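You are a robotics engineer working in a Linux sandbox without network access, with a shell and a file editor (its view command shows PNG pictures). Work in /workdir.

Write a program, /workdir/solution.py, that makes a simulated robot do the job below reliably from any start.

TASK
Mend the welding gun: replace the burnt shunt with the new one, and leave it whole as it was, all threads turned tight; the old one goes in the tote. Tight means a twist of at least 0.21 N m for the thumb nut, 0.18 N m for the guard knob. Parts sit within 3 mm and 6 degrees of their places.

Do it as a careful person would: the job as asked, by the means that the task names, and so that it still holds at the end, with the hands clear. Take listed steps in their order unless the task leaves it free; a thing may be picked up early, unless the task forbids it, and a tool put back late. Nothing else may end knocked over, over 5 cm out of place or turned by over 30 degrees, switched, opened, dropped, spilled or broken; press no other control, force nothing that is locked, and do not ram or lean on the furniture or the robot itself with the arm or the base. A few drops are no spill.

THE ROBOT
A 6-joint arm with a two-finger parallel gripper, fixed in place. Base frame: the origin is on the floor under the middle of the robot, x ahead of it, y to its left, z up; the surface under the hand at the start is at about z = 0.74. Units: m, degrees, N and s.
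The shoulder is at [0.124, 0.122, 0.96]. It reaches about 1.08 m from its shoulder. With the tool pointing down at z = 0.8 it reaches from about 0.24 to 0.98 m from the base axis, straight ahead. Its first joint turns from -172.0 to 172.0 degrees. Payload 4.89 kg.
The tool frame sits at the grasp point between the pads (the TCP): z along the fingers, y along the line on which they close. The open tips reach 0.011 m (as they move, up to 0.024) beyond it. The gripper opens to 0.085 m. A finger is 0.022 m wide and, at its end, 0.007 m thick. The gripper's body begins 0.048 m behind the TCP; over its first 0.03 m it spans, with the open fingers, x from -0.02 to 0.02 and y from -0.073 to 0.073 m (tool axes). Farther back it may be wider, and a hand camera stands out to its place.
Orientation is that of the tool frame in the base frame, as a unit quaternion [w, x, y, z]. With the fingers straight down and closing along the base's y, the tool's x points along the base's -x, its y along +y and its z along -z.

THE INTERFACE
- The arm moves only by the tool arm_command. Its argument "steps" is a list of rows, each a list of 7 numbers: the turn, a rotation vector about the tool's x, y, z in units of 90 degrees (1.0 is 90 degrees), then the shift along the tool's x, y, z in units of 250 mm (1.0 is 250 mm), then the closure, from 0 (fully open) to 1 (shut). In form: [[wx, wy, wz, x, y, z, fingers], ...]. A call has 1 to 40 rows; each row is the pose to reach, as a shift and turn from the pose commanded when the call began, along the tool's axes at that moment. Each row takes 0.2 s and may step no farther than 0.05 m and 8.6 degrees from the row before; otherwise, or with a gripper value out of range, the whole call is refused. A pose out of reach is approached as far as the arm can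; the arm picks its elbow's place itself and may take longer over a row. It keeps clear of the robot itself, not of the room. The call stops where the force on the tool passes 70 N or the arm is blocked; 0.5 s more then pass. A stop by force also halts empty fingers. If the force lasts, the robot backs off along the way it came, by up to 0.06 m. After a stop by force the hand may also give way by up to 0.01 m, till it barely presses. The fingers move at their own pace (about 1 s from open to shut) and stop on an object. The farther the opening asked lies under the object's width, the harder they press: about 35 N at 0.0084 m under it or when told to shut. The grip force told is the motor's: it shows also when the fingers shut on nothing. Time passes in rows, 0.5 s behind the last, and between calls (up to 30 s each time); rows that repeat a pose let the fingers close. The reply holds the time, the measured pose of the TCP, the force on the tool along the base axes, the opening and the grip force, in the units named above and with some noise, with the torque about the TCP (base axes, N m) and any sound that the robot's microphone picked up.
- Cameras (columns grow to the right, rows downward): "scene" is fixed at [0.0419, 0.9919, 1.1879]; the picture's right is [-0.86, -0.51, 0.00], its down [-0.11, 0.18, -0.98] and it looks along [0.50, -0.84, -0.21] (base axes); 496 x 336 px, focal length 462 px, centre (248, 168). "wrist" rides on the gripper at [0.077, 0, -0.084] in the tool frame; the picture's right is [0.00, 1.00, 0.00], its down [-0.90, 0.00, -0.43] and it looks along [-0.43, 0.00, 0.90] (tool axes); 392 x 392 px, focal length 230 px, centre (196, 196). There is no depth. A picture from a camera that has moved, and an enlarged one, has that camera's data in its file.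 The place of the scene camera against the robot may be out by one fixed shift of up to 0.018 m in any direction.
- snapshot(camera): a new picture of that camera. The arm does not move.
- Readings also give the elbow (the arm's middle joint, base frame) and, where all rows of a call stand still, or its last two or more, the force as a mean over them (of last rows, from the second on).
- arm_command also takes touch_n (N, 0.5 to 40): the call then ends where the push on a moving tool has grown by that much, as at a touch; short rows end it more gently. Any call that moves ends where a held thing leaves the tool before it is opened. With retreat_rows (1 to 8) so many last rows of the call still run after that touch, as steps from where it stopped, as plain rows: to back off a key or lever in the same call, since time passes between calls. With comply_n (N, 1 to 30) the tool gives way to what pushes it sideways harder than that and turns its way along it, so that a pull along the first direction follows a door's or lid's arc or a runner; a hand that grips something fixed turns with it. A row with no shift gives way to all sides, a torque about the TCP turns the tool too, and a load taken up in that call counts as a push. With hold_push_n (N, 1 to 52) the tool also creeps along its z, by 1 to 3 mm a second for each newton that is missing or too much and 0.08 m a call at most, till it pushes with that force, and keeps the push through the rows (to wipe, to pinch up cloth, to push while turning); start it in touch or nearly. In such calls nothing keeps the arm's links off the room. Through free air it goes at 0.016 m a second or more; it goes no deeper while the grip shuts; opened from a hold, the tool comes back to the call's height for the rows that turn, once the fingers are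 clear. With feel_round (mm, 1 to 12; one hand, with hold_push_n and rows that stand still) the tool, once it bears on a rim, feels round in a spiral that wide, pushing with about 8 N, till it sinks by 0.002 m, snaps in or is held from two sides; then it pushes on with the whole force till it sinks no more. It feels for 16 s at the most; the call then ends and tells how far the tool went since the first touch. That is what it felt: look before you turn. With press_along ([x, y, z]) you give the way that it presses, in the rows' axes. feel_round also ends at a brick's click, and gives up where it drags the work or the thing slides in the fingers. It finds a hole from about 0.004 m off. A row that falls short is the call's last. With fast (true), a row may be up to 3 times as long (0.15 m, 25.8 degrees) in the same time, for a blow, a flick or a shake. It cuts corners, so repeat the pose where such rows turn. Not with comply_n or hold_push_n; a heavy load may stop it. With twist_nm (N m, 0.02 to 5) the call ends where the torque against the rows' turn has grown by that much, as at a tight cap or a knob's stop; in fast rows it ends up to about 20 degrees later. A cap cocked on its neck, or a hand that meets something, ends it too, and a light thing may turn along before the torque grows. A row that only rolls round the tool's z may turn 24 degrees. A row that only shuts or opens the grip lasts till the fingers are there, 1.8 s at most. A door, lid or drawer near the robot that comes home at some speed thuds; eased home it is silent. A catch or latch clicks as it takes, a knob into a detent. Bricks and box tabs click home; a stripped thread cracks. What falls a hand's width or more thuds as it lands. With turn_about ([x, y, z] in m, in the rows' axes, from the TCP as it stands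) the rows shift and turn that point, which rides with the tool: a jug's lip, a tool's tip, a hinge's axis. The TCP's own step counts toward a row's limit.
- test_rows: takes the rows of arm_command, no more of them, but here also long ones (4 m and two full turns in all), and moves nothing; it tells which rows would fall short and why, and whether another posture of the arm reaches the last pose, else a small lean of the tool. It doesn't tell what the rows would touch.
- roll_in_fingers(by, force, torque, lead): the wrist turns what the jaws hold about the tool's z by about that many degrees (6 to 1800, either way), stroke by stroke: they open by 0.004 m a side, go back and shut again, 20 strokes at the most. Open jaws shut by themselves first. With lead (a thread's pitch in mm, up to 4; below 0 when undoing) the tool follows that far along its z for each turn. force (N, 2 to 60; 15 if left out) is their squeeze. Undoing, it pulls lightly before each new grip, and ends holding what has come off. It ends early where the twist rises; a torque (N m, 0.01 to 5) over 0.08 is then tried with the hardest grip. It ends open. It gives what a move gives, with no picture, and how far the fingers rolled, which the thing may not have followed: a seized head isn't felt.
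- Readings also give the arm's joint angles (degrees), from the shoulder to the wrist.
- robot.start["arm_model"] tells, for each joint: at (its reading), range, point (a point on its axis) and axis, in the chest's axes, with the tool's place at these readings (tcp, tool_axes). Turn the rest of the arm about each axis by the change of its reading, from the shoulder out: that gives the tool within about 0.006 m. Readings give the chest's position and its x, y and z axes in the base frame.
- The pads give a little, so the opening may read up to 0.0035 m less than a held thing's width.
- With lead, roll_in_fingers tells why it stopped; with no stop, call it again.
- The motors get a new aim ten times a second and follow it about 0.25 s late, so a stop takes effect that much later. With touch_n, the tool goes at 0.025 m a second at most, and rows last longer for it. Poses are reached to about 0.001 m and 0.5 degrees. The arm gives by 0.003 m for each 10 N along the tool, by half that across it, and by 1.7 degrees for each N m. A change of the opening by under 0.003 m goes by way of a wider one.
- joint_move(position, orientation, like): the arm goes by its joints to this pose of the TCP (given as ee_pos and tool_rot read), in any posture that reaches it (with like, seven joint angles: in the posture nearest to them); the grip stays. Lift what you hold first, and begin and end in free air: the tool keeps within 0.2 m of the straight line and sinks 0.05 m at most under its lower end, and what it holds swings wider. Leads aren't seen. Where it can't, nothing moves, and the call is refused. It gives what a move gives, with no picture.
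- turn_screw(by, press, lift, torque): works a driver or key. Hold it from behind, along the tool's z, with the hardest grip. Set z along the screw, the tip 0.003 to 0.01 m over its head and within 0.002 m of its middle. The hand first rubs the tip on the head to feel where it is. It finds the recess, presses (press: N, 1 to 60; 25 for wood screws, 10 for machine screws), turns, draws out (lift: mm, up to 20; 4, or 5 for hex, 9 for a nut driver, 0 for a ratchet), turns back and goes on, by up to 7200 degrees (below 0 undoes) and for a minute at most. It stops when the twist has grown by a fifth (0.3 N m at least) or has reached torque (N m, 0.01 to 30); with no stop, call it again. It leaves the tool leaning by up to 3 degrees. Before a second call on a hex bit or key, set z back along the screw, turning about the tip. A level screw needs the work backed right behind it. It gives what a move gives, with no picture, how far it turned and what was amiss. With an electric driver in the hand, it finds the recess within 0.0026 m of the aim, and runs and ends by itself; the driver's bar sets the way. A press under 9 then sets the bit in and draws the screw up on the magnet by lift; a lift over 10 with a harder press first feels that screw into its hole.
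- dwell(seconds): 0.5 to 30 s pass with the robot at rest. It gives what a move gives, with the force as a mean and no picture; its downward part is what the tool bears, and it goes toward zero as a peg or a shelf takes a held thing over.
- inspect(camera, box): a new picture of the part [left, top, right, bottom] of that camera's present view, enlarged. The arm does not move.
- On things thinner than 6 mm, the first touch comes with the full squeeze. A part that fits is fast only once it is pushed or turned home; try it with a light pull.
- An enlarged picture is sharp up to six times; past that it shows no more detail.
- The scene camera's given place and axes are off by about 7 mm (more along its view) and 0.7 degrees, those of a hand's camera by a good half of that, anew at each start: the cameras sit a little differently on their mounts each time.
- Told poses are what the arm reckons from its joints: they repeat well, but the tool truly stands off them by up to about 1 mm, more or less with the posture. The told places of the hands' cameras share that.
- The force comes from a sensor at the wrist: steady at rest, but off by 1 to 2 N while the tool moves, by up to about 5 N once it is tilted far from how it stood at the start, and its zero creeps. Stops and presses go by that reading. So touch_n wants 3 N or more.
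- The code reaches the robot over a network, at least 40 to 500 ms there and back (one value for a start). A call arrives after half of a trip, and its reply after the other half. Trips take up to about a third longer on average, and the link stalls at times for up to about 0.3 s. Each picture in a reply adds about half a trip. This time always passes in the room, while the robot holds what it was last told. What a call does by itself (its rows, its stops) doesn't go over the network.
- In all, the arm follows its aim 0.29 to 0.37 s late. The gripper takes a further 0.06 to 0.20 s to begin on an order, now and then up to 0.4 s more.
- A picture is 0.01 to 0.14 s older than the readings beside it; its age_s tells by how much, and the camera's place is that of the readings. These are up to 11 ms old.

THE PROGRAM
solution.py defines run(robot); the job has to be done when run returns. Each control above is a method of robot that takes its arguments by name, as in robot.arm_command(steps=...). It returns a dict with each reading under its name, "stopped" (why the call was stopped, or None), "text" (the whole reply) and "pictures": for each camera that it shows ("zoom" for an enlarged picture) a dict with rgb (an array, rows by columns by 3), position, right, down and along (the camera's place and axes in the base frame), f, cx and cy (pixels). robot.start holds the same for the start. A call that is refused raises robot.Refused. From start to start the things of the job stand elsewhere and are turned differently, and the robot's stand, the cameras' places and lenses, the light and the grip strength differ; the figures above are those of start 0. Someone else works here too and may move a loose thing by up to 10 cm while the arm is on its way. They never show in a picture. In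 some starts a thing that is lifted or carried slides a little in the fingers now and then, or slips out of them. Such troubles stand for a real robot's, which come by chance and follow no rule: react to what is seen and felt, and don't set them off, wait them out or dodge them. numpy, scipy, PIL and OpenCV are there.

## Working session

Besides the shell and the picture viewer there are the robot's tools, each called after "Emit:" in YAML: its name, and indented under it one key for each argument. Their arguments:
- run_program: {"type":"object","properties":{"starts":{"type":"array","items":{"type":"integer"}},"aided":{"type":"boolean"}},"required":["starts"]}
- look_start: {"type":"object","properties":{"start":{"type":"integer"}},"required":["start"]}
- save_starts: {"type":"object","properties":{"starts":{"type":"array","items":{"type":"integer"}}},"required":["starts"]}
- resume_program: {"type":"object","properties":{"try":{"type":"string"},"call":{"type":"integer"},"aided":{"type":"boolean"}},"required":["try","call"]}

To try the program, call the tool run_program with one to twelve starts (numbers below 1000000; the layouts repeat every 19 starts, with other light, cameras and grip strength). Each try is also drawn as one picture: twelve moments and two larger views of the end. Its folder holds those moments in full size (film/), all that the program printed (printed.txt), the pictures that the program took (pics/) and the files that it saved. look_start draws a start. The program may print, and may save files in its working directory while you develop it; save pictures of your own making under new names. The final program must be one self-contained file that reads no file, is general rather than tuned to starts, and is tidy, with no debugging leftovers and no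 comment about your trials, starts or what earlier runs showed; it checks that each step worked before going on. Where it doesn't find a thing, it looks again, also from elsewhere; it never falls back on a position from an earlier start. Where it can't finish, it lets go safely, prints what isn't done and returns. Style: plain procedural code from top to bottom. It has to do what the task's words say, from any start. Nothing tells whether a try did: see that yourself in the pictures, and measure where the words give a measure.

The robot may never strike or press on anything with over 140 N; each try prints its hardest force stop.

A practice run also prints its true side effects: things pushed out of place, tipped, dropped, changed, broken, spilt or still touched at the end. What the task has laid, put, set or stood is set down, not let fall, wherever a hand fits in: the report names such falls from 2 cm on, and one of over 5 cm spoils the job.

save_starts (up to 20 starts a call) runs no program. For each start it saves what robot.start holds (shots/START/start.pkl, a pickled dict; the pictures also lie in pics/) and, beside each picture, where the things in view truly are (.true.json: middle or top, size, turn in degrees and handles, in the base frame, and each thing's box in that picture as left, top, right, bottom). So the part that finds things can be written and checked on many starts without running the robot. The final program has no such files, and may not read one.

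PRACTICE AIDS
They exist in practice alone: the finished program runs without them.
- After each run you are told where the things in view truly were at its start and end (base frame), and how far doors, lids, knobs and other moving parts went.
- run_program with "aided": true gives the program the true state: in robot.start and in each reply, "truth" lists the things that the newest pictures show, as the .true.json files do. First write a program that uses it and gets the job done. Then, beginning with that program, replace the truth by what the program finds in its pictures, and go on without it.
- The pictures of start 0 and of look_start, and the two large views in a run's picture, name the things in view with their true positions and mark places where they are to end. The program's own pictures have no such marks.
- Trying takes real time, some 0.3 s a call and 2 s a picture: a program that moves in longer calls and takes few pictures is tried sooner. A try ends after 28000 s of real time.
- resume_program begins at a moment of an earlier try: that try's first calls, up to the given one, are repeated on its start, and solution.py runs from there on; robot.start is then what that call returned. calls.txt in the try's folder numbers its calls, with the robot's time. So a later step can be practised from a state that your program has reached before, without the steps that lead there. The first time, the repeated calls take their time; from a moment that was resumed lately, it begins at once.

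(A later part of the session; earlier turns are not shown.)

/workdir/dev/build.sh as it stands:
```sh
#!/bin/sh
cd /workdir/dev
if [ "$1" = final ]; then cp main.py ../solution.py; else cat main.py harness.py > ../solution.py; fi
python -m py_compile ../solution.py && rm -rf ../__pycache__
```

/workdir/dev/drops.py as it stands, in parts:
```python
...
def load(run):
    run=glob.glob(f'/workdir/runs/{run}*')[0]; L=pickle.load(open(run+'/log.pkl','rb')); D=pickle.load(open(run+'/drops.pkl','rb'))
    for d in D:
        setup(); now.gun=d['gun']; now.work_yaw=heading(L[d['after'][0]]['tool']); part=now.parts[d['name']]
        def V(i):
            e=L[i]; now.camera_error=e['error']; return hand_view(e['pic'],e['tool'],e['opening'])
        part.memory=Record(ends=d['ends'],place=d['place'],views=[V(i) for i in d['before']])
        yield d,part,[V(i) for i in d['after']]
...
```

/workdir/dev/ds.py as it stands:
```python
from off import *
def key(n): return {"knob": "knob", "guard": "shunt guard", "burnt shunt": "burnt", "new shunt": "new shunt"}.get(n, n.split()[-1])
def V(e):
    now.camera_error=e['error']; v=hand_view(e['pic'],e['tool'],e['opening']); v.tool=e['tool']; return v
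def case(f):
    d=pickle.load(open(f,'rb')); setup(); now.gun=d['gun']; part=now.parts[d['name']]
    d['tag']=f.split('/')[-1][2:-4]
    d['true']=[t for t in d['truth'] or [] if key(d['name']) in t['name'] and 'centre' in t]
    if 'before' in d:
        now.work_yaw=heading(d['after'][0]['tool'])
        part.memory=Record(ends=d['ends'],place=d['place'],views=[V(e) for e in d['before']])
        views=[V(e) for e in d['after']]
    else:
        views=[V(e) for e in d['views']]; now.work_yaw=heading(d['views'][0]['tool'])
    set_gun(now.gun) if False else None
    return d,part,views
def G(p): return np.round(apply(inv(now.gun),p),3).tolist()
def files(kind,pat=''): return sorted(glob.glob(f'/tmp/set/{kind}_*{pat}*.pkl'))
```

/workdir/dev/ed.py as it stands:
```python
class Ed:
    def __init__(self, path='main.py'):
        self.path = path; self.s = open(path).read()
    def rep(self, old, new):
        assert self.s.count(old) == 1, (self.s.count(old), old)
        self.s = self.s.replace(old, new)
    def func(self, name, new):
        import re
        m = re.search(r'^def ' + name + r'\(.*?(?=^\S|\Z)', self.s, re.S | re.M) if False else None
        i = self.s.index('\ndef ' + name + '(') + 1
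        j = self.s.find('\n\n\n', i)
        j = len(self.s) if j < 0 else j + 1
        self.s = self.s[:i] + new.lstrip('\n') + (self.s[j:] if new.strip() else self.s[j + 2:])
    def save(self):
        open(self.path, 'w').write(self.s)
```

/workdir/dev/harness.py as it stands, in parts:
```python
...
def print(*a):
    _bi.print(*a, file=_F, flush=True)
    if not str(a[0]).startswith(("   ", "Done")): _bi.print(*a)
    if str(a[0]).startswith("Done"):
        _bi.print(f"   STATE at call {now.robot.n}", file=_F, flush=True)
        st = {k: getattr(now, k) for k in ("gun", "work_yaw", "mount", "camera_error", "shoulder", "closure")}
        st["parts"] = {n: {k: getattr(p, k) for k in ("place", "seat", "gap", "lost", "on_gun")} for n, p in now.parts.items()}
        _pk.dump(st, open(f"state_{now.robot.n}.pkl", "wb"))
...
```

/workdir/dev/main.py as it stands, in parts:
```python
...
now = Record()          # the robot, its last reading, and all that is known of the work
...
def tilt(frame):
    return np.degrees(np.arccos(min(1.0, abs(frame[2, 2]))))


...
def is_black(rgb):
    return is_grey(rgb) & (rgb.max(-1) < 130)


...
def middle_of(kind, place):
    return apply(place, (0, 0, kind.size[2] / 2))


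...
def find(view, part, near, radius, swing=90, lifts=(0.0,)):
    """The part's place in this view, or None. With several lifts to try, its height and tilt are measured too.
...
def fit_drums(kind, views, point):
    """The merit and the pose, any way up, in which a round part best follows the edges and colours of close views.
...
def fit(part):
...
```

View /tmp/m.png

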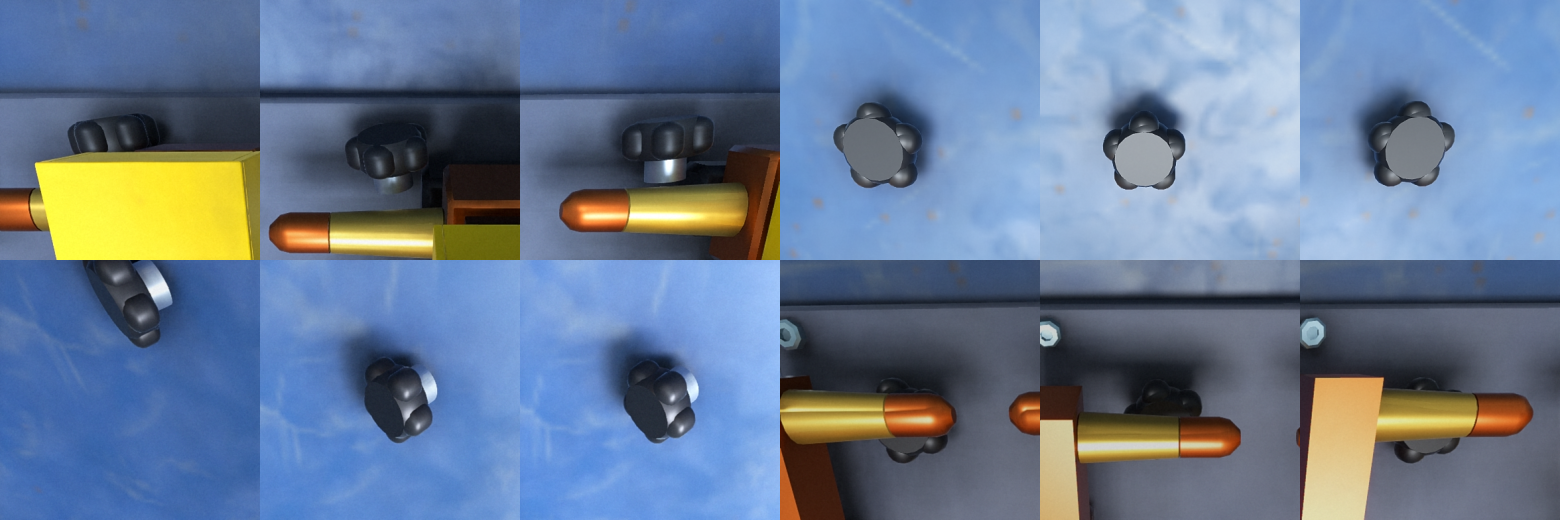

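```bash
cd /workdir/dev; cat > rank.py <<'E'
import glob,re,ast,numpy as np,sys
rows=[]
for f in sorted(glob.glob('/workdir/runs/03[7-9]*/log.txt')+glob.glob('/workdir/runs/04*/log.txt')):
    fresh=True; true=[]; pts=[]; k=0
    for l in open(f):
        l=l.strip()
        if l.startswith('POINTS'):
            m=re.match(r'POINTS (.*?) (\[.*\]) TRUE (\[.*\])',l); pts=ast.literal_eval(m[2]); true=[t[0] for t in ast.literal_eval(m[3])]; k=0 if fresh else k+1; fresh=False
        elif l.startswith('LOCATE'): fresh=True
        elif l.startswith('EXAM'):
            m=re.match(r'EXAM (.*?) @\d+ (\S+) (\(.*\)) from (\[.*\])',l); mid,eul=ast.literal_eval(m[3]); p=ast.literal_eval(m[4])
            ok=any(np.linalg.norm(np.subtract(mid,t))<0.012 for t in true)
            rank=pts.index(p) if p in pts else -1
            rows.append((m[1].split()[-1],k,rank,ok,float(m[2]),f.split('/')[-2]))
for kind in ('knob','nut','washer'):
    for name,sel in (('change r0',lambda r:r[1]==0 and r[2]==0),('change r>0',lambda r:r[1]==0 and r[2]>0),('former',lambda r:r[2]<0),('later',lambda r:r[1]>0 and r[2]>=0)):
        for ok in (True,False):
            v=sorted(r[4] for r in rows if r[0]==kind and sel(r) and r[3]==ok)
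            print(kind,name,ok,len(v),v[:14] if ok else v[::-1][:14])
E
python rank.py; cd ..; for s in 37 38 40 41 43 45; do echo == $s; grep -v "^   #" runs/038_start$s/log.txt | grep -v "^   @\|STATE\|CAL\|HOLD\|POINTS\|EXAM\|^Done\|SILH\|on purpose" | cut -c1-150; done
```

```text
knob change r0 True 24 [0.51, 0.52, 0.59, 0.61, 0.61, 0.62, 0.7, 0.71, 0.71, 0.73, 0.73, 0.74, 0.74, 0.76]
knob change r0 False 15 [0.51, 0.5, 0.5, 0.49, 0.49, 0.47, 0.47, 0.46, 0.45, 0.43, 0.43, 0.42, 0.42, 0.41]
knob change r>0 True 0 []
knob change r>0 False 7 [0.43, 0.42, 0.35, 0.33, 0.32, 0.32, 0.31]
knob former True 30 [0.55, 0.6, 0.62, 0.7, 0.72, 0.75, 0.78, 0.79, 0.81, 0.82, 0.82, 0.82, 0.82, 0.83]
knob former False 20 [0.5, 0.5, 0.48, 0.46, 0.46, 0.45, 0.44, 0.44, 0.44, 0.44, 0.44, 0.44, 0.44, 0.4]
knob later True 2 [0.6, 0.79]
knob later False 122 [0.59, 0.52, 0.49, 0.46, 0.46, 0.43, 0.42, 0.42, 0.42, 0.41, 0.41, 0.4, 0.4, 0.39]
nut change r0 True 20 [1.07, 1.08, 1.08, 1.08, 1.1, 1.11, 1.11, 1.11, 1.12, 1.12, 1.19, 1.19, 1.19, 1.2]
nut change r0 False 0 []
nut change r>0 True 0 []
nut change r>0 False 0 []
nut former True 2 [1.08, 1.21]
nut former False 0 []
nut later True 0 []
nut later False 0 []
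washer change r0 True 15 [1.11, 1.12, 1.12, 1.14, 1.14, 1.14, 1.15, 1.15, 1.15, 1.16, 1.16, 1.17, 1.19, 1.19]
washer change r0 False 0 []
washer change r>0 True 0 []
washer change r>0 False 0 []
washer former True 0 []
washer former False 0 []
washer later True 0 []
washer later False 0 []
== 37
Trying again: the burnt shunt slipped out of the fingers.
   LOCATE burnt shunt ([-0.004, -0.0, 0.081], [1.0, -8.0, -1.0]) TRUE [([0.0, 0.001, 0.091], -1, 0)] t 765.8
   FETCH burnt shunt merit 0.0086 ease 0.0099 tcp [-0.006, -0.001, 0.106] h 179 up [0.0, 0.01, -1.0] w 0.05 awk 10 stance up [0.0, 0.0, -1.0]
   LIFT True calls 1 shift [0.0, 0.0]
   LOCATE burnt shunt ([-0.028, -0.283, 0.022], [0.0, 0.0, 120.0]) TRUE [([-0.028, -0.282, 0.021], -60, 0)] t 866.7
DROP front washer at [-0.065 -0.001  0.107]
   LOCATE front washer ([-0.123, 0.0, 0.005], [0.0, 0.0, 180.0]) TRUE [([-0.123, 0.001, 0.005], -28, 0), ([0.064, 0.001, 0.081], -18, 0)] t 1149.6
DROP front nut at [-0.066  0.001  0.108]
   LOCATE front nut ([-0.308, 0.003, 0.011], [41.0, 0.0, 8.0]) TRUE [([-0.308, 0.003, 0.012], 69, 42)] t 1477.8
   FETCH front nut merit 0.0074 ease 0.0094 tcp [-0.307, -0.002, 0.026] h 98 up [0.26, 0.0, -0.97] w 0.0474 awk 14 stance up [-0.28, 0.0, -0.96]
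   LIFT True calls 1 shift [0.0, 0.001]
Trying again: the front nut slipped out of the fingers.
   LOCATE front nut ([-0.398, -0.293, 0.014], [90.0, -0.0, 53.0]) TRUE [([-0.398, -0.292, 0.014], 143, 90)] t 1572.7
   FETCH front nut merit 0.0058 ease 0.0099 tcp [-0.389, -0.3, 0.025] h 143 up [0.71, 0.0, -0.71] w 0.0474 awk 20 stance up [-0.59, 0.0, -0.81]
   LIFT True calls 2 shift [0.001, -0.0]
   LOCATE front nut ([-0.291, -0.062, 0.009], [0.0, 0.0, 180.0]) TRUE [([-0.292, -0.061, 0.009], -105, 0)] t 1695.3
== 38
DROP knob at [-0.123 -0.096  0.15 ]
   LOCATE knob ([-0.347, -0.098, 0.01], [28.0, 0.0, -179.0]) TRUE [([-0.346, -0.095, 0.013], 86, 47)] t 382.2
   FETCH knob merit -0.0022 ease 0.0048 tcp [-0.342, -0.091, 0.031] h 139 up [0.63, -0.46, -0.63] w 0.048 awk 21 stance up [0.69, 0.0, -0.72]
   LIFT True calls 2 shift [-0.001, -0.0]
   LOCATE knob ([-0.188, -0.124, 0.015], [92.0, 0.0, -59.0]) TRUE [([-0.189, -0.124, 0.016], 28, 90)] t 493.2
   FETCH knob merit 0.0031 ease 0.0093 tcp [-0.192, -0.126, 0.027] h -149 up [0.0, 0.0, -1.0] w 0.048 awk 47 stance up [0.87, 0.0, -0.5]
   LIFT True calls 1 shift [0.0, 0.0]
   LOCATE knob ([-0.191, -0.117, 0.014], [48.0, 0.0, -178.0]) TRUE [([-0.191, -0.117, 0.013], -50, 47)] t 605.1
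   FETCH knob merit 0.0073 ease 0.0094 tcp [-0.191, -0.108, 0.028] h 92 up [-0.47, -0.0, -0.88] w 0.048 awk 13 stance up [0.21, 0.0, -0.98]
   LIFT True calls 2 shift [-0.001, 0.001]
Trying again: the knob does not stand level yet.
   LOCATE knob ([-0.187, -0.12, 0.012], [0.0, 0.0, 180.0]) TRUE [([-0.188, -0.12, 0.011], -15, 0)] t 727.5
DROP guard at [-0.07   0.32   0.086]
   LOCATE guard ([-0.067, 0.319, 0.017], [0.0, 0.0, 179.0]) TRUE [([-0.067, 0.319, 0.016], -1, 0)] t 859.6
DROP front nut at [-0.19   0.12   0.076]
   LOCATE front nut ([-0.187, 0.12, 0.009], [0.0, 0.0, -180.0]) TRUE [([-0.187, 0.12, 0.009], 18, 0)] t 1069.2
DROP front washer at [-0.17   0.     0.011]
   LOCATE front washer ([-0.169, 0.001, 0.005], [0.0, 0.0, -180.0]) TRUE [([-0.17, 0.0, 0.005], -17, 0)] t 1352.1
Trying again: the guard slipped out of the fingers.
   LOCATE guard ([-0.019, 0.242, 0.061], [-160.0, 22.0, 102.0]) TRUE [([-0.022, 0.246, 0.061], 91, 146)] t 2218.3
   FETCH guard merit -0.0147 ease 0.0092 tcp [-0.021, 0.27, 0.061] h -86 up [0.0, 0.32, -0.95] w 0.074 awk 180 stance up [0.0, 0.0, -1.0]
   LIFT True calls 2 shift [0.0, 0.001]
   LOCATE guard ([-0.011, 0.311, 0.024], [-172.0, 1.0, 61.0]) TRUE [([-0.012, 0.314, 0.016], 61, 180)] t 2323.4
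   FETCH guard merit -0.0025 ease 0.0098 tcp [0.024, 0.372, 0.03] h -106 up [0.86, 0.13, -0.5] w 0.074 awk 76 stance up [-0.87, 0.0, -0.5]
   LIFT True calls 5 shift [-0.007, -0.006]
   LOCATE guard ([-0.024, 0.341, 0.017], [0.0, 0.0, 121.0]) TRUE [([-0.025, 0.342, 0.016], -59, 0)] t 2437.6
== 40
DROP guard at [-0.085 -0.249  0.151]
   LOCATE guard ([-0.075, -0.271, 0.023], [-174.0, 1.0, 2.0]) TRUE [([-0.074, -0.268, 0.016], -178, 180)] t 263.9
   FETCH guard merit -0.0034 ease 0.0087 tcp [-0.145, -0.274, 0.031] h -8 up [0.86, -0.11, -0.5] w 0.074 awk 74 stance up [-0.87, 0.0, -0.5]
   LIFT True calls 2 shift [0.001, 0.0]
   LOCATE guard ([-0.118, -0.306, 0.016], [0.0, 0.0, 105.0]) TRUE [([-0.118, -0.306, 0.016], -75, 0)] t 385.8
DROP front nut at [-0.164 -0.081  0.111]
   LOCATE front nut ([-0.122, -0.05, 0.008], [179.0, -0.0, 55.0]) TRUE [([-0.121, -0.049, 0.009], 7, 180), ([0.066, 0.0, 0.095], 0, 0)] t 602.8
   FETCH front nut merit -0.0209 ease 0.0027 tcp [-0.129, -0.049, 0.024] h 175 up [0.0, -0.01, -1.0] w 0.0474 awk 135 stance up [0.83, 0.28, -0.48]
   LIFT True calls 2 shift [-0.0, 0.001]
   LOCATE front nut ([-0.298, -0.161, 0.009], [180.0, 0.0, 99.0]) TRUE [([-0.299, -0.162, 0.009], -46, 180), ([0.066, 0.0, 0.095], 0, 0)] t 711.9
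   FETCH front nut merit -0.0076 ease 0.01 tcp [-0.294, -0.167, 0.023] h 129 up [0.87, 0.0, -0.5] w 0.0474 awk 97 stance up [-0.59, 0.0, -0.81]
   LIFT True calls 2 shift [0.001, -0.0]
   LOCATE front nut ([-0.294, -0.176, 0.014], [90.0, 0.0, 149.0]) TRUE [([-0.294, -0.176, 0.014], 60, 90)] t 827.8
   FETCH front nut merit 0.0029 ease 0.007 tcp [-0.288, -0.166, 0.026] h -121 up [0.71, 0.0, -0.71] w 0.0474 awk 20 stance up [-0.59, 0.0, -0.81]
   LIFT True calls 2 shift [0.001, -0.0]
Trying again: the front nut does not stand level yet.
   LOCATE front nut ([-0.291, -0.182, 0.009], [0.0, 0.0, 180.0]) TRUE [([-0.291, -0.182, 0.009], 24, 0)] t 940.8
DROP rear nut at [-0.127  0.266  0.149]
   LOCATE rear nut ([-0.11, 0.241, 0.009], [0.0, 0.0, 180.0]) TRUE [([-0.109, 0.241, 0.009], -5, 0)] t 1151.1
DROP rear washer at [ 0.065 -0.     0.107]
   LOCATE rear washer ([0.066, 0.026, 0.078], [14.0, 0.0, -177.0]) TRUE [([-0.169, 0.0, 0.005], -15, 0), ([0.066, 0.026, 0.079], -22, 15)] t 1553.2
   FETCH rear washer merit -0.007 ease 0.0028 tcp [0.066, 0.029, 0.101] h -133 up [0.25, -0.18, -0.95] w 0.049 awk 10 stance up [0.0, 0.0, -1.0]
   LIFT True calls 1 shift [0.0, 0.0]
   LOCATE rear washer ([-0.168, 0.079, 0.005], [0.0, 0.0, 180.0]) TRUE [([-0.169, 0.0, 0.005], -15, 0), ([-0.168, 0.079, 0.005], -7, 0)] t 1641.4
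Trying again: the front nut is not where it was.
   LOCATE front nut ([-0.249, -0.219, 0.009], [0.0, 0.0, 180.0]) TRUE [([-0.25, -0.219, 0.009], 22, 0), ([0.066, 0.0, 0.095], -13, 0)] t 2014.6
== 41
DROP front nut at [-0.191 -0.24   0.077]
   LOCATE front nut ([-0.21, -0.239, 0.015], [90.0, 0.0, -122.0]) TRUE [([-0.21, -0.24, 0.014], -32, 90), ([0.065, -0.001, 0.095], 0, 0)] t 466.5
   FETCH front nut merit 0.0055 ease 0.0097 tcp [-0.215, -0.236, 0.027] h 148 up [-0.24, -0.0, -0.97] w 0.0474 awk 32 stance up [0.87, 0.0, -0.5]
   LIFT True calls 1 shift [-0.001, 0.001]
   LOCATE front nut ([-0.189, -0.242, 0.009], [0.0, 0.0, 180.0]) TRUE [([-0.19, -0.243, 0.009], -23, 0), ([0.065, -0.001, 0.095], 0, 0)] t 587.0
DROP rear washer at [0.068 0.104 0.107]
   LOCATE rear washer ([0.066, 0.035, 0.075], [0.0, 0.0, 180.0]) TRUE [([-0.17, -0.001, 0.005], -18, 0), ([0.066, 0.034, 0.075], -9, 0)] t 961.4
   FETCH rear washer merit -0.0161 ease -0.0059 tcp [0.066, 0.035, 0.098] h -120 up [0.5, 0.0, -0.87] w 0.049 awk 15 stance up [0.34, 0.0, -0.94]
   LIFT True calls 1 shift [-0.0, 0.0]
   LOCATE rear washer ([-0.231, -0.0, 0.005], [0.0, 0.0, 180.0]) TRUE [([-0.17, -0.001, 0.005], -18, 0), ([-0.231, -0.001, 0.005], -130, 0)] t 1071.2
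Trying again: the new shunt slipped out of the fingers.
   LOCATE new shunt ([-0.052, 0.29, 0.022], [0.0, 0.0, -179.0]) TRUE [([-0.052, 0.289, 0.021], 1, 0)] t 1321.2
DROP rear washer at [0.065 0.    0.108]
   LOCATE rear washer ([0.068, 0.08, 0.093], [0.0, 0.0, 180.0]) TRUE [([-0.17, -0.001, 0.005], -18, 0), ([0.068, 0.078, 0.093], -127, 0)] t 1487.8
DROP rear washer at [ 0.065 -0.     0.107]
   LOCATE rear washer ([0.066, 0.023, 0.079], [16.0, 0.0, -180.0]) TRUE [([-0.17, -0.001, 0.005], -18, 0), ([0.066, 0.021, 0.079], -121, 17)] t 1591.8
   FETCH rear washer merit -0.0065 ease 0.0033 tcp [0.066, 0.026, 0.102] h -137 up [0.25, -0.19, -0.95] w 0.049 awk 10 stance up [0.0, 0.0, -1.0]
   LIFT True calls 1 shift [-0.0, 0.0]
   LOCATE rear washer ([-0.232, -0.002, 0.005], [0.0, 0.0, 180.0]) TRUE [([-0.17, -0.001, 0.005], -18, 0), ([-0.232, -0.003, 0.005], 138, 0)] t 1692.6
== 43
DROP knob at [-0.12  -0.146  0.15 ]
   LOCATE knob ([-0.324, -0.127, 0.019], [87.0, 0.0, -103.0]) TRUE [([-0.323, -0.127, 0.017], 165, 90)] t 211.3
   FETCH knob merit -0.0289 ease -0.0161 tcp [-0.321, -0.113, 0.028] h -98 up [0.87, 0.05, -0.5] w 0.040999999999999995 awk 72 stance up [0.0, 0.41, -
   LOCATE knob ([-0.323, -0.127, 0.019], [89.0, 0.0, -104.0]) TRUE [([-0.323, -0.127, 0.017], 165, 90)] t 283.1
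   FETCH knob merit -0.031 ease -0.0148 tcp [-0.314, -0.129, 0.027] h 166 up [0.87, -0.0, -0.5] w 0.048 awk 104 stance up [0.87, 0.0, -0.5]
   LIFT True calls 2 shift [0.0, -0.0]
   LOCATE knob ([-0.19, -0.199, 0.015], [85.0, 0.0, -146.0]) TRUE [([-0.19, -0.2, 0.017], 120, 90)] t 400.6
   FETCH knob merit 0.004 ease 0.0096 tcp [-0.19, -0.193, 0.031] h 125 up [0.0, -0.26, -0.97] w 0.048 awk 39 stance up [0.87, 0.0, -0.5]
   LIFT True calls 1 shift [-0.001, 0.001]
Trying again: the knob does not stand level yet.
   LOCATE knob ([-0.191, -0.197, 0.013], [55.0, 0.0, -172.0]) TRUE [([-0.191, -0.195, 0.014], 39, 47)] t 513.4
   FETCH knob merit 0.0067 ease 0.0094 tcp [-0.189, -0.193, 0.029] h 107 up [0.0, -0.21, -0.98] w 0.048 awk 21 stance up [0.69, 0.0, -0.72]
   LIFT True calls 1 shift [0.001, 0.0]
   LOCATE knob ([-0.19, -0.2, 0.012], [0.0, 0.0, 180.0]) TRUE [([-0.189, -0.199, 0.012], 35, 0)] t 796.4
DROP front washer at [-0.15  -0.02   0.033]
   LOCATE front washer ([-0.149, -0.021, 0.005], [0.0, 0.0, 180.0]) TRUE [([-0.149, -0.02, 0.006], -15, 0), ([0.066, 0.001, 0.082], 0, 0)] t 1275.1
== 45
DROP knob at [-0.19 -0.12  0.  ]
   LOCATE knob ([-0.19, -0.12, 0.012], [0.0, 0.0, -180.0]) TRUE [([-0.19, -0.121, 0.011], -1, 0)] t 258.4
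DROP guard at [-0.013 -0.143  0.15 ]
   LOCATE guard ([-0.001, -0.139, 0.066], [167.0, 19.0, 39.0]) TRUE [([-0.0, -0.137, 0.065], -132, 150)] t 400.4
   FETCH guard merit -0.0031 ease 0.0086 tcp [-0.051, -0.177, 0.098] h 64 up [0.85, 0.22, -0.49] w 0.074 awk 55 stance up [-0.87, 0.0, -0.5]
   LIFT True calls 2 shift [-0.0, -0.001]
   LOCATE guard ([-0.04, -0.333, 0.017], [0.0, 0.0, -123.0]) TRUE [([-0.041, -0.333, 0.016], 57, 0)] t 531.8
Trying again: the front nut slipped out of the fingers.
   LOCATE front nut ([-0.191, 0.12, 0.009], [0.0, 0.0, 180.0]) TRUE [([-0.191, 0.121, 0.009], -18, 0)] t 782.1
DROP rear washer at [0.067 0.105 0.088]
   LOCATE rear washer ([0.068, 0.105, 0.093], [0.0, 0.0, 180.0]) TRUE [([-0.17, -0.0, 0.005], -30, 0), ([0.069, 0.104, 0.093], -29, 0)] t 1178.2
DROP burnt shunt at [ 0.066 -0.294  0.151]
   LOCATE burnt shunt ([0.056, -0.294, 0.033], [-5.0, 1.0, 67.0]) TRUE [([0.06, -0.282, 0.045], 65, 17)] t 1345.2
   FETCH burnt shunt merit -0.004 ease -0.0027 tcp [0.054, -0.293, 0.057] h 67 up [0.0, 0.09, -1.0] w 0.05 awk 10 stance up [0.0, 0.0, -1.0]
   LIFT True calls 2 shift [-0.0, 0.0]
   LOCATE burnt shunt ([-0.195, 0.27, 0.022], [0.0, 0.0, -120.0]) TRUE [([-0.195, 0.27, 0.021], -120, 0)] t 1475.7
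```

```bash
cd /workdir/dev; python mkset.py >/dev/null; python - <<'E'
from ds import *
for f in files('e','038s'):
    d=pickle.load(open(f,'rb'))
    if d['name']=='knob':
        tr=[t for t in d['truth'] or [] if 'knob' in t['name'] and 'centre' in t]
        if tr and (norm(d['point']-tr[0]['centre'])<0.03 or d['merit']>0.44): print(f[11:-4],round(d['merit'],2),round(1e3*norm(d['point']-tr[0]['centre'])),tr[0].get('tilt'),end=' | ')
E
```

```text
038s38_00 0.5 370 47 | 038s38_01 0.45 368 47 | 038s38_06 0.79 6 47 | 038s38_07 0.76 8 90 | 038s38_08 0.75 8 47 | 038s38_09 0.82 5 0 | 038s39_00 0.85 4 180 | 038s39_01 0.71 11 90 | 038s39_02 0.83 17 0 | 038s42_00 0.51 18 90 | 038s42_22 0.52 18 90 | 038s43_00 0.93 13 90 | 038s43_01 0.94 13 90 | 038s43_02 0.73 10 90 | 038s43_03 0.79 4 47 | 038s43_04 0.62 3 0 | 038s44_00 0.74 4 180 | 038s44_01 0.73 5 180 | 038s44_02 0.72 16 90 | 038s44_03 0.61 13 0 | 038s44_04 0.55 9 0 | 038s44_05 0.6 11 0 | 038s44_13 0.78 5 47 | 038s44_14 0.6 5 0 | 038s45_00 0.81 4 0 | 038s53_00 0.61 8 47 | 038s53_07 0.46 348 47 | 038s53_08 0.62 8 47 | 038s53_15 0.59 8 47 | 
```

```bash
cd /workdir/dev; cat > t3.py <<'E'
from ds import *
import sys,time
from multiprocessing import Pool
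def neutral(rgb): return (np.ptp(rgb, axis=-1) < 0.12 * rgb.max(-1) + 8) & (rgb.max(-1) < 210) | is_black(rgb)
def warmgrey(rgb): return (np.ptp(rgb, axis=-1) < 0.12 * rgb.max(-1) + 6) & (rgb.max(-1) < 210) | (rgb.max(-1) < 50)
TINT={'black':is_black,'grey':is_grey,'neutral':neutral,'tight':warmgrey}
def one(a):
    f,model=a
    d,part,views=case(f); kind=part.kind; kind.tint=TINT[model]
    m,p=fit_drums(kind,views,d['point'])
    mid=middle_of(kind,p); t=min(d['true'],key=lambda t:norm(mid-t['centre'])) if d['true'] else dict(centre=mid*0)
    return '%s %.2f e%.0f t%.0f/%s'%(model,m,norm(mid-t['centre'])*1e3,np.degrees(np.arccos(p[2,2])),t.get('tilt'))
if __name__=='__main__':
    tags='036s19_07 036s22_00 036s25_01 036s26_01 037s33_00 037s35_02 037s35_14 037s36_01 038s42_00 038s43_04 038s44_00 038s44_02 038s44_03 038s44_14 038s53_00 038s38_00 037s33_05 037s33_16 037s34_15 036s21_01 036s25_02 036s28_17'.split()
    with Pool(2) as p:
        for t in tags: print(t,' | '.join(p.map(one,[(f'/tmp/set/e_{t}.pkl',m) for m in sys.argv[1:]])),flush=True)
E
export OMP_NUM_THREADS=1 OPENBLAS_NUM_THREADS=1; time python t3.py black grey neutral tight
```

```text
036s19_07 black 0.78 e1 t89/90 | grey 0.68 e7 t72/90 | neutral 0.68 e7 t72/90 | tight 0.77 e2 t87/90
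036s22_00 black 0.74 e1 t90/90 | grey 0.72 e1 t90/90 | neutral 0.73 e1 t90/90 | tight 0.80 e3 t93/90
036s25_01 black 0.83 e1 t178/180 | grey 0.81 e1 t177/180 | neutral 0.83 e1 t178/180 | tight 0.87 e1 t178/180
036s26_01 black 0.74 e1 t49/47 | grey 0.73 e1 t49/47 | neutral 0.74 e1 t56/47 | tight 0.73 e5 t21/47
037s33_00 black 0.49 e22 t94/0 | grey 0.49 e22 t94/0 | neutral 0.49 e22 t94/0 | tight 0.48 e20 t86/0
037s35_02 black 0.83 e1 t8/0 | grey 0.83 e1 t3/0 | neutral 0.84 e1 t3/0 | tight 0.81 e1 t3/0
037s35_14 black 0.70 e1 t90/90 | grey 0.71 e1 t91/90 | neutral 0.73 e1 t90/90 | tight 0.66 e1 t91/90
037s36_01 black 0.81 e3 t16/0 | grey 0.80 e2 t3/0 | neutral 0.81 e3 t16/0 | tight 0.84 e4 t16/0
038s42_00 black 0.51 e8 t92/90 | grey 0.51 e8 t92/90 | neutral 0.51 e8 t92/90 | tight 0.47 e17 t46/90
038s43_04 black 0.62 e2 t3/0 | grey 0.76 e3 t16/0 | neutral 0.88 e3 t16/0 | tight 0.87 e2 t4/0
038s44_00 black 0.74 e1 t178/180 | grey 0.79 e1 t176/180 | neutral 0.83 e1 t176/180 | tight 0.81 e1 t179/180
038s44_02 black 0.72 e1 t85/90 | grey 0.77 e1 t85/90 | neutral 0.77 e0 t86/90 | tight 0.62 e1 t86/90
038s44_03 black 0.61 e3 t41/0 | grey 0.74 e3 t20/0 | neutral 0.86 e4 t20/0 | tight 0.83 e2 t4/0
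038s44_14 black 0.60 e3 t22/0 | grey 0.74 e4 t21/0 | neutral 0.86 e4 t21/0 | tight 0.84 e3 t17/0
038s53_00 black 0.61 e4 t61/47 | grey 0.61 e4 t61/47 | neutral 0.62 e4 t61/47 | tight 0.45 e2 t52/47
038s38_00 black 0.32 e381 t82/47 | grey 0.41 e340 t78/47 | neutral 0.41 e340 t78/47 | tight 0.36 e340 t78/47
037s33_05 black 0.38 e56 t94/0 | grey 0.37 e56 t94/0 | neutral 0.38 e56 t94/0 | tight 0.37 e56 t95/0
037s33_16 black 0.50 e245 t97/0 | grey 0.45 e250 t83/0 | neutral 0.45 e250 t84/0 | tight 0.46 e253 t83/0
037s34_15 black 0.48 e763 t117/90 | grey 0.48 e763 t117/90 | neutral 0.47 e763 t117/90 | tight 0.35 e766 t79/90
036s21_01 black 0.59 e419 t111/90 | grey 0.59 e419 t111/90 | neutral 0.59 e419 t111/90 | tight 0.49 e424 t113/90
036s25_02 black 0.57 e340 t111/180 | grey 0.58 e380 t61/180 | neutral 0.57 e340 t111/180 | tight 0.51 e339 t111/180
036s28_17 black 0.46 e308 t125/180 | grey 0.46 e309 t141/180 | neutral 0.46 e308 t125/180 | tight 0.55 e308 t102/180
real	3m39.628s
user	6m56.528s
sys	0m0.419s
```

```bash
cd /workdir/dev; cp main.py main_v6.py; python - <<'E'
from ed import Ed
e=Ed()
e.func('is_black','''
def is_black_or_shiny(rgb):
    return (np.ptp(rgb, axis=-1) < np.minimum(0.2 * rgb.max(-1) + 8, 30)) & (rgb.max(-1) < 210)
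''')
e.rep("tint=is_black, likeness=0.69,","tint=is_black_or_shiny, likeness=0.6,")
e.rep("    if lying[2, 2] > 0 and tilt(lying) < 35 and merit > 0.6:\n","    if lying[2, 2] > 0 and tilt(lying) < 40 and 0.5 < merit < 0.95:     # a middling fit leaves the tilt in doubt\n")
e.rep("PATIENCE = 1500 ","PATIENCE = 1800 ")
e.save()
E
cat > lint.py <<'E'
import ast,re,sys
s=open('main.py').read(); t=ast.parse(s)
names=[n.id for n in ast.walk(t) if isinstance(n,ast.Name) and isinstance(n.ctx,ast.Load)]
attrs={n.attr for n in ast.walk(t) if isinstance(n,ast.Attribute)}
top=set()
for n in t.body:
    if isinstance(n,(ast.FunctionDef,ast.ClassDef)): top.add(n.name)
    if isinstance(n,ast.Assign): top|={x.id for tt in n.targets for x in ast.walk(tt) if isinstance(x,ast.Name)}
    if isinstance(n,(ast.Import,ast.ImportFrom)): top|={a.asname or a.name for a in n.names}
print('unused top',[x for x in top if x not in names])
import builtins
for f in t.body:
    if isinstance(f,ast.FunctionDef):
        st={n.id for n in ast.walk(f) if isinstance(n,ast.Name) and isinstance(n.ctx,ast.Store)}|{a.arg for n in ast.walk(f) if isinstance(n,ast.arguments) for a in n.args+n.kwonlyargs+[x for x in (n.vararg,n.kwarg) if x]}|{n.name for n in ast.walk(f) if isinstance(n,(ast.FunctionDef,ast.ExceptHandler)) and n is not f and n.name}
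        ld={n.id for n in ast.walk(f) if isinstance(n,ast.Name) and isinstance(n.ctx,ast.Load)}
        if st-ld-{'_'}: print(f.name,'unused',st-ld-{'_'})
        if st&top: print(f.name,'shadows',st&top)
        u=ld-st-top-set(dir(builtins))
        if u: print(f.name,'UNDEFINED',u)
print('long',[i+1 for i,l in enumerate(s.split('\n')) if len(l)>120], len(s.split('\n')))
E
python lint.py
```

```text
unused top ['run']
carry_height shadows {'sides'}
refine shadows {'change'}
examine shadows {'fit'}
calibrate shadows {'change'}
askew_grasps shadows {'rise'}
long [] 1579
```

```bash
cd /workdir/dev; python - <<'E'
from ed import Ed
import re
e=Ed()
def within(name,old,new):
    i=e.s.index('\ndef '+name+'('); j=e.s.find('\n\n\n',i)
    e.s=e.s[:i]+re.sub(r'\b'+old+r'\b',new,e.s[i:j])+e.s[j:]
within('carry_height','sides','ends')
e.rep("ends = [(inv(now.gun) @ end)[0, 3] for end in (now.tool, goal)]","ends = [(inv(now.gun) @ tool)[0, 3] for tool in (now.tool, goal)]")
within('refine','change','shift')
within('calibrate','change','shift')
e.rep("key=lambda fit: fit[0])","key=lambda option: option[0])")
within('askew_grasps','rise','slope')
e.save()
E
python lint.py; diff main_v6.py main.py; ./build.sh final
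```

```text
unused top ['run']
long [] 1579
24c24
< PATIENCE = 1500         # seconds after which a step is not begun anew
---
> PATIENCE = 1800         # seconds after which a step is not begun anew
224,225c224,225
< def is_black(rgb):
<     return is_grey(rgb) & (rgb.max(-1) < 130)
---
> def is_black_or_shiny(rgb):
>     return (np.ptp(rgb, axis=-1) < np.minimum(0.2 * rgb.max(-1) + 8, 30)) & (rgb.max(-1) < 210)
256c256
<                  tint=is_black, likeness=0.69,
---
>                  tint=is_black_or_shiny, likeness=0.6,
440,441c440,441
<         sides = [(inv(now.gun) @ end)[0, 3] for end in (now.tool, goal)]
<         if min(sides) > 0.06 or max(sides) < -0.06:
---
>         ends = [(inv(now.gun) @ tool)[0, 3] for tool in (now.tool, goal)]
>         if min(ends) > 0.06 or max(ends) < -0.06:
682,684c682,684
<         change = np.zeros(6)
<         change[loose] = values * spread[loose]
<         return place @ face @ nudge(change) @ inv(face)
---
>         shift = np.zeros(6)
>         shift[loose] = values * spread[loose]
>         return place @ face @ nudge(shift) @ inv(face)
970c970
<     merit, lying = max(rough, fit_drums(kind, views, middle_of(kind, rough[1])), key=lambda fit: fit[0])
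---
>     merit, lying = max(rough, fit_drums(kind, views, middle_of(kind, rough[1])), key=lambda option: option[0])
976c976
<     if lying[2, 2] > 0 and tilt(lying) < 35 and merit > 0.6:
---
>     if lying[2, 2] > 0 and tilt(lying) < 40 and 0.5 < merit < 0.95:     # a middling fit leaves the tilt in doubt
1091,1092c1091,1092
<         error, change = unpack(values)
<         return np.concatenate([misfit(view, guard.seat @ change, edges, view.told @ error)
---
>         error, shift = unpack(values)
>         return np.concatenate([misfit(view, guard.seat @ shift, edges, view.told @ error)
1097c1097
<         error, change = unpack(values)
---
>         error, shift = unpack(values)
1100c1100
<         traced = [trace(view, GUARD, guard.seat @ change, reach) for view in views]
---
>         traced = [trace(view, GUARD, guard.seat @ shift, reach) for view in views]
1104,1105c1104,1105
<     now.camera_error, change = unpack(values)
<     set_gun(guard.seat @ change @ inv(guard.seat) @ now.gun)
---
>     now.camera_error, shift = unpack(values)
>     set_gun(guard.seat @ shift @ inv(guard.seat) @ now.gun)
1198c1198
<         x, y, rise = side * lying[:3, :3] @ line
---
>         x, y, slope = side * lying[:3, :3] @ line
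1200c1200
<                     @ turned(about_x=-np.degrees(np.arcsin(np.clip(rise, -0.5, 0.5)))))
---
>                     @ turned(about_x=-np.degrees(np.arcsin(np.clip(slope, -0.5, 0.5)))))
1211c1211
<                          + 0.2 * max(0.0, abs(rise) - 0.6))
---
>                          + 0.2 * max(0.0, abs(slope) - 0.6))
```

Emit:
run_program:
  starts: [46,47,48,49,50,51,52,54,55,72]
  aided: false

```text
start 46: the program ran to its end; ended at 1553 s after 692 calls; force stops 0; side effects: none; picture: runs/039_start46/film.png
truly, at the start (base frame, m): new shunt middle [0.308, 0.809, 0.761], turned -101.0 degrees; shunt guard middle [0.396, 0.537, 0.844], turned -45.0 degrees; guard knob middle [0.433, 0.501, 0.872], turned -45.0 degrees; burnt shunt middle [0.396, 0.537, 0.831], turned -45.0 degrees; tote top [0.772, 0.354, 0.744], turned -74.0 degrees
truly, at the end (base frame, m): new shunt middle [0.396, 0.538, 0.831], turned -45.0 degrees; shunt guard middle [0.395, 0.537, 0.844], turned -45.0 degrees; guard knob middle [0.433, 0.501, 0.872], turned -92.0 degrees; burnt shunt middle [0.77, 0.355, 0.765], turned -164.0 degrees; tote top [0.772, 0.354, 0.744], turned -74.0 degrees; leaflet middle [0.581, 0.808, 0.873], turned -46.0 degrees
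Done: find the gun, the tote and the new shunt.
Done: take off the knob.
Done: take off the guard.
Done: take off the front nut.
Done: take off the rear nut.
Done: take off the front washer.
Done: take off the rear washer.
Done: lay the burnt shunt in the tote.
Done: fit the new shunt.
Done: fit the rear washer.
Done: fit the front washer.
Done: fit the rear nut.
Done: fit the front nut.
Done: fit the guard.
Done: fit the knob.

start 47: the program ran to its end; ended at 2043 s after 899 calls; force stops 0; side effects: none; picture: runs/039_start47/film.png
truly, at the start (base frame, m): new shunt middle [0.406, 0.82, 0.761], turned -10.0 degrees; shunt guard middle [0.502, 0.502, 0.844], turned -45.0 degrees; guard knob middle [0.539, 0.465, 0.872], turned -45.0 degrees; burnt shunt middle [0.502, 0.502, 0.831], turned -45.0 degrees; tote top [0.807, 0.333, 0.744], turned -63.0 degrees
truly, at the end (base frame, m): new shunt middle [0.502, 0.503, 0.831], turned -45.0 degrees; shunt guard middle [0.502, 0.502, 0.844], turned -45.0 degrees; guard knob middle [0.539, 0.465, 0.872], turned -55.0 degrees; burnt shunt middle [0.807, 0.332, 0.765], turned 27.0 degrees; tote top [0.807, 0.333, 0.744], turned -63.0 degrees
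Done: find the gun, the tote and the new shunt.
Done: take off the knob.
Done: take off the guard.
Done: take off the front nut.
Done: take off the rear nut.
Done: take off the front washer.
Done: take off the rear washer.
Done: lay the burnt shunt in the tote.
Done: fit the new shunt.
Done: fit the rear washer.
Done: fit the front washer.
Done: fit the rear nut.
Trying again: the front nut slipped out of the fingers.
Trying again: the front nut does not stand level yet.
Done: fit the front nut.
Done: fit the guard.
Done: fit the knob.

start 48: the program ran to its end; ended at 1551 s after 689 calls; force stops 0; side effects: none; picture: runs/039_start48/film.png
truly, at the start (base frame, m): new shunt middle [0.715, -0.283, 0.761], turned 69.0 degrees; shunt guard middle [0.502, -0.502, 0.844], turned -135.0 degrees; guard knob middle [0.465, -0.539, 0.872], turned -135.0 degrees; burnt shunt middle [0.502, -0.502, 0.831], turned -135.0 degrees; tote top [0.294, -0.848, 0.744], turned -161.0 degrees
truly, at the end (base frame, m): shunt guard middle [0.501, -0.502, 0.844], turned -135.0 degrees; guard knob middle [0.465, -0.539, 0.872], turned -149.0 degrees; burnt shunt middle [0.292, -0.846, 0.765], turned -71.0 degrees; leaflet middle [0.772, -0.701, 0.873], turned -132.0 degrees
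Done: find the gun, the tote and the new shunt.
Done: take off the knob.
Done: take off the guard.
Done: take off the front nut.
Done: take off the rear nut.
Done: take off the front washer.
Done: take off the rear washer.
Done: lay the burnt shunt in the tote.
Done: fit the new shunt.
Done: fit the rear washer.
Done: fit the front washer.
Done: fit the rear nut.
Done: fit the front nut.
Done: fit the guard.
Done: fit the knob.

start 49: the program ran to its end; ended at 1742 s after 702 calls; force stops 0; side effects: none; picture: runs/039_start49/film.png
truly, at the start (base frame, m): new shunt middle [0.095, 0.628, 0.761], turned 164.0 degrees; shunt guard middle [0.396, 0.608, 0.844], turned -45.0 degrees; guard knob middle [0.433, 0.571, 0.872], turned -45.0 degrees; tote top [0.716, 0.461, 0.744], turned -19.0 degrees
truly, at the end (base frame, m): shunt guard middle [0.396, 0.608, 0.844], turned -45.0 degrees; guard knob middle [0.433, 0.571, 0.872], turned -75.0 degrees; burnt shunt middle [0.717, 0.459, 0.765], turned -109.0 degrees; tote top [0.716, 0.461, 0.744], turned -19.0 degrees
Done: find the gun, the tote and the new shunt.
Done: take off the knob.
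Done: take off the guard.
Done: take off the front nut.
Done: take off the rear nut.
Done: take off the front washer.
Done: take off the rear washer.
Done: lay the burnt shunt in the tote.
Done: fit the new shunt.
Done: fit the rear washer.
Done: fit the front washer.
Done: fit the rear nut.
Done: fit the front nut.
Done: fit the guard.
Done: fit the knob.

start 50: the program ran to its end; ended at 1841 s after 844 calls; force stops 0; side effects: none; picture: runs/039_start50/film.png
truly, at the start (base frame, m): new shunt middle [0.34, 0.773, 0.761], turned -34.0 degrees; shunt guard middle [0.467, 0.537, 0.844], turned -45.0 degrees; guard knob middle [0.503, 0.501, 0.872], turned -45.0 degrees; burnt shunt middle [0.467, 0.537, 0.831], turned -45.0 degrees
truly, at the end (base frame, m): new shunt middle [0.467, 0.537, 0.831], turned -45.0 degrees; shunt guard middle [0.467, 0.537, 0.844], turned -45.0 degrees; guard knob middle [0.503, 0.501, 0.872], turned -94.0 degrees; burnt shunt middle [0.75, 0.364, 0.765], turned 61.0 degrees; tote top [0.753, 0.366, 0.744], turned -29.0 degrees
Done: find the gun, the tote and the new shunt.
Done: take off the knob.
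Done: take off the guard.
Done: take off the front nut.
Done: take off the rear nut.
Done: take off the front washer.
Done: take off the rear washer.
Done: lay the burnt shunt in the tote.
Trying again: the new shunt is not seen on its seat.
Done: fit the new shunt.
Done: fit the rear washer.
Done: fit the front washer.
Done: fit the rear nut.
Done: fit the front nut.
Done: fit the guard.
Trying again: the knob is not where it was.
Done: fit the knob.

start 51: the program ran to its end; ended at 1794 s after 692 calls; force stops 0; side effects: none; picture: runs/039_start51/film.png
truly, at the start (base frame, m): new shunt middle [0.248, 0.574, 0.761], turned -155.0 degrees; shunt guard middle [0.537, 0.467, 0.844], turned -45.0 degrees; guard knob middle [0.574, 0.43, 0.872], turned -45.0 degrees; burnt shunt middle [0.537, 0.467, 0.831], turned -45.0 degrees; tote top [0.843, 0.225, 0.744], turned -34.0 degrees
truly, at the end (base frame, m): shunt guard middle [0.538, 0.466, 0.844], turned -45.0 degrees; guard knob middle [0.574, 0.43, 0.872], turned -55.0 degrees; burnt shunt middle [0.843, 0.223, 0.765], turned 57.0 degrees; tote top [0.843, 0.225, 0.744], turned -34.0 degrees; leaflet middle [0.681, 0.737, 0.873], turned -40.0 degrees
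Done: find the gun, the tote and the new shunt.
Done: take off the knob.
Done: take off the guard.
Done: take off the front nut.
Done: take off the rear nut.
Done: take off the front washer.
Done: take off the rear washer.
Done: lay the burnt shunt in the tote.
Done: fit the new shunt.
Done: fit the rear washer.
Done: fit the front washer.
Done: fit the rear nut.
Done: fit the front nut.
Done: fit the guard.
Done: fit the knob.

start 52: the program ran to its end; ended at 1713 s after 775 calls; force stops 0; side effects: none; picture: runs/039_start52/film.png
truly, at the start (base frame, m): new shunt middle [0.233, 0.729, 0.761], turned 0.0 degrees; shunt guard middle [0.467, 0.537, 0.844], turned -45.0 degrees; guard knob middle [0.503, 0.501, 0.872], turned -45.0 degrees; tote top [0.782, 0.331, 0.744], turned -48.0 degrees
truly, at the end (base frame, m): shunt guard middle [0.467, 0.537, 0.844], turned -45.0 degrees; guard knob middle [0.503, 0.501, 0.872], turned -89.0 degrees; burnt shunt middle [0.78, 0.33, 0.765], turned 42.0 degrees; tote top [0.782, 0.331, 0.744], turned -48.0 degrees; leaflet middle [0.651, 0.803, 0.873], turned -55.0 degrees
Done: find the gun, the tote and the new shunt.
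Done: take off the knob.
Done: take off the guard.
Done: take off the front nut.
Done: take off the rear nut.
Done: take off the front washer.
Done: take off the rear washer.
Done: lay the burnt shunt in the tote.
Done: fit the new shunt.
Done: fit the rear washer.
Done: fit the front washer.
Trying again: the rear nut is not where it was.
Done: fit the rear nut.
Done: fit the front nut.
Done: fit the guard.
Done: fit the knob.

start 54: the program ran to its end; ended at 1674 s after 693 calls; force stops 0; side effects: none; picture: runs/039_start54/film.png
truly, at the start (base frame, m): new shunt middle [0.318, 0.535, 0.761], turned -30.0 degrees; pressure washer middle [0.527, 0.456, 0.821], turned -45.0 degrees; shunt guard middle [0.573, 0.502, 0.844], turned -45.0 degrees; guard knob middle [0.61, 0.465, 0.872], turned -45.0 degrees; burnt shunt middle [0.573, 0.502, 0.831], turned -45.0 degrees; tote top [0.862, 0.284, 0.744], turned -17.0 degrees
truly, at the end (base frame, m): new shunt middle [0.574, 0.502, 0.831], turned -45.0 degrees; pressure washer middle [0.528, 0.456, 0.821], turned -63.0 degrees; shunt guard middle [0.573, 0.502, 0.844], turned -45.0 degrees; guard knob middle [0.61, 0.465, 0.872], turned -61.0 degrees; burnt shunt middle [0.861, 0.281, 0.765], turned 73.0 degrees; leaflet middle [0.681, 0.769, 0.873], turned -40.0 degrees
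Done: find the gun, the tote and the new shunt.
Done: take off the knob.
Done: take off the guard.
Done: take off the front nut.
Done: take off the rear nut.
Done: take off the front washer.
Done: take off the rear washer.
Done: lay the burnt shunt in the tote.
Done: fit the new shunt.
Done: fit the rear washer.
Done: fit the front washer.
Done: fit the rear nut.
Done: fit the front nut.
Done: fit the guard.
Done: fit the knob.

start 55: the program ran to its end; ended at 1664 s after 705 calls; force stops 0; side effects: none; picture: runs/039_start55/film.png
truly, at the start (base frame, m): new shunt middle [0.423, 0.258, 0.761], turned 128.0 degrees; shunt guard middle [0.61, -0.05, 0.844], turned -90.0 degrees; guard knob middle [0.61, -0.102, 0.872], turned -90.0 degrees; burnt shunt middle [0.61, -0.05, 0.831], turned -90.0 degrees; tote top [0.79, -0.375, 0.744], turned -110.0 degrees
truly, at the end (base frame, m): new shunt middle [0.61, -0.05, 0.831], turned 90.0 degrees; shunt guard middle [0.61, -0.049, 0.844], turned -90.0 degrees; guard knob middle [0.61, -0.102, 0.872], turned -106.0 degrees; burnt shunt middle [0.788, -0.376, 0.765], turned -20.0 degrees; tote top [0.79, -0.375, 0.744], turned -110.0 degrees; leaflet middle [0.923, 0.06, 0.873], turned -81.0 degrees
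Done: find the gun, the tote and the new shunt.
Done: take off the knob.
Done: take off the guard.
Done: take off the front nut.
Done: take off the rear nut.
Done: take off the front washer.
Done: take off the rear washer.
Done: lay the burnt shunt in the tote.
Done: fit the new shunt.
Done: fit the rear washer.
Done: fit the front washer.
Done: fit the rear nut.
Done: fit the front nut.
Done: fit the guard.
Done: fit the knob.

start 72: the program ran to its end; ended at 1636 s after 692 calls; force stops 0; side effects: none; picture: runs/039_start72/film.png
truly, at the start (base frame, m): new shunt middle [0.599, 0.297, 0.761], turned 105.0 degrees; shunt guard middle [0.559, 0.559, 0.844], turned 135.0 degrees; guard knob middle [0.522, 0.595, 0.872], turned 135.0 degrees; burnt shunt middle [0.559, 0.559, 0.831], turned 135.0 degrees; tote top [0.296, 0.749, 0.744], turned 137.0 degrees; leaflet middle [0.274, 0.338, 0.873], turned 134.0 degrees
truly, at the end (base frame, m): new shunt middle [0.559, 0.559, 0.831], turned -45.0 degrees; shunt guard middle [0.559, 0.559, 0.844], turned 135.0 degrees; guard knob middle [0.522, 0.595, 0.872], turned 94.0 degrees; burnt shunt middle [0.295, 0.748, 0.765], turned -133.0 degrees; tote top [0.296, 0.749, 0.744], turned 137.0 degrees; tote middle [0.296, 0.749, 0.757], turned 137.0 degrees
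Done: find the gun, the tote and the new shunt.
Done: take off the knob.
Done: take off the guard.
Done: take off the front nut.
Done: take off the rear nut.
Done: take off the front washer.
Done: take off the rear washer.
Done: lay the burnt shunt in the tote.
Done: fit the new shunt.
Done: fit the rear washer.
Done: fit the front washer.
Done: fit the rear nut.
Done: fit the front nut.
Done: fit the guard.
Done: fit the knob.
```

```bash
cd /workdir/runs; ls 039_start50 039_start50/film; ls 039_start50/pics | wc -l; grep -n "roll_in" 039_start50/calls.txt | cut -c1-400 | head -12; sed -n 1,5p 039_start50/calls.txt | cut -c1-300
```

```text
039_start50:
calls.txt
film
film.png
pics
printed.txt
solution.py

039_start50/film:
00_0s.png
01_44s.png
02_105s.png
03_177s.png
04_286s.png
05_452s.png
06_633s.png
07_829s.png
08_1022s.png
09_1263s.png
10_1572s.png
11_1841s.png
290
622:622 1307.9 s roll_in_fingers
625:625 1323.5 s roll_in_fingers
692:692 1492.6 s roll_in_fingers
696:696 1509.2 s roll_in_fingers
832:832 1812.1 s roll_in_fingers
836:836 1829.4 s roll_in_fingers
1 0.1 s snapshot
2 3.1 s arm_command
3 3.3 s snapshot
4 7.1 s arm_command
5 8.5 s arm_command
```

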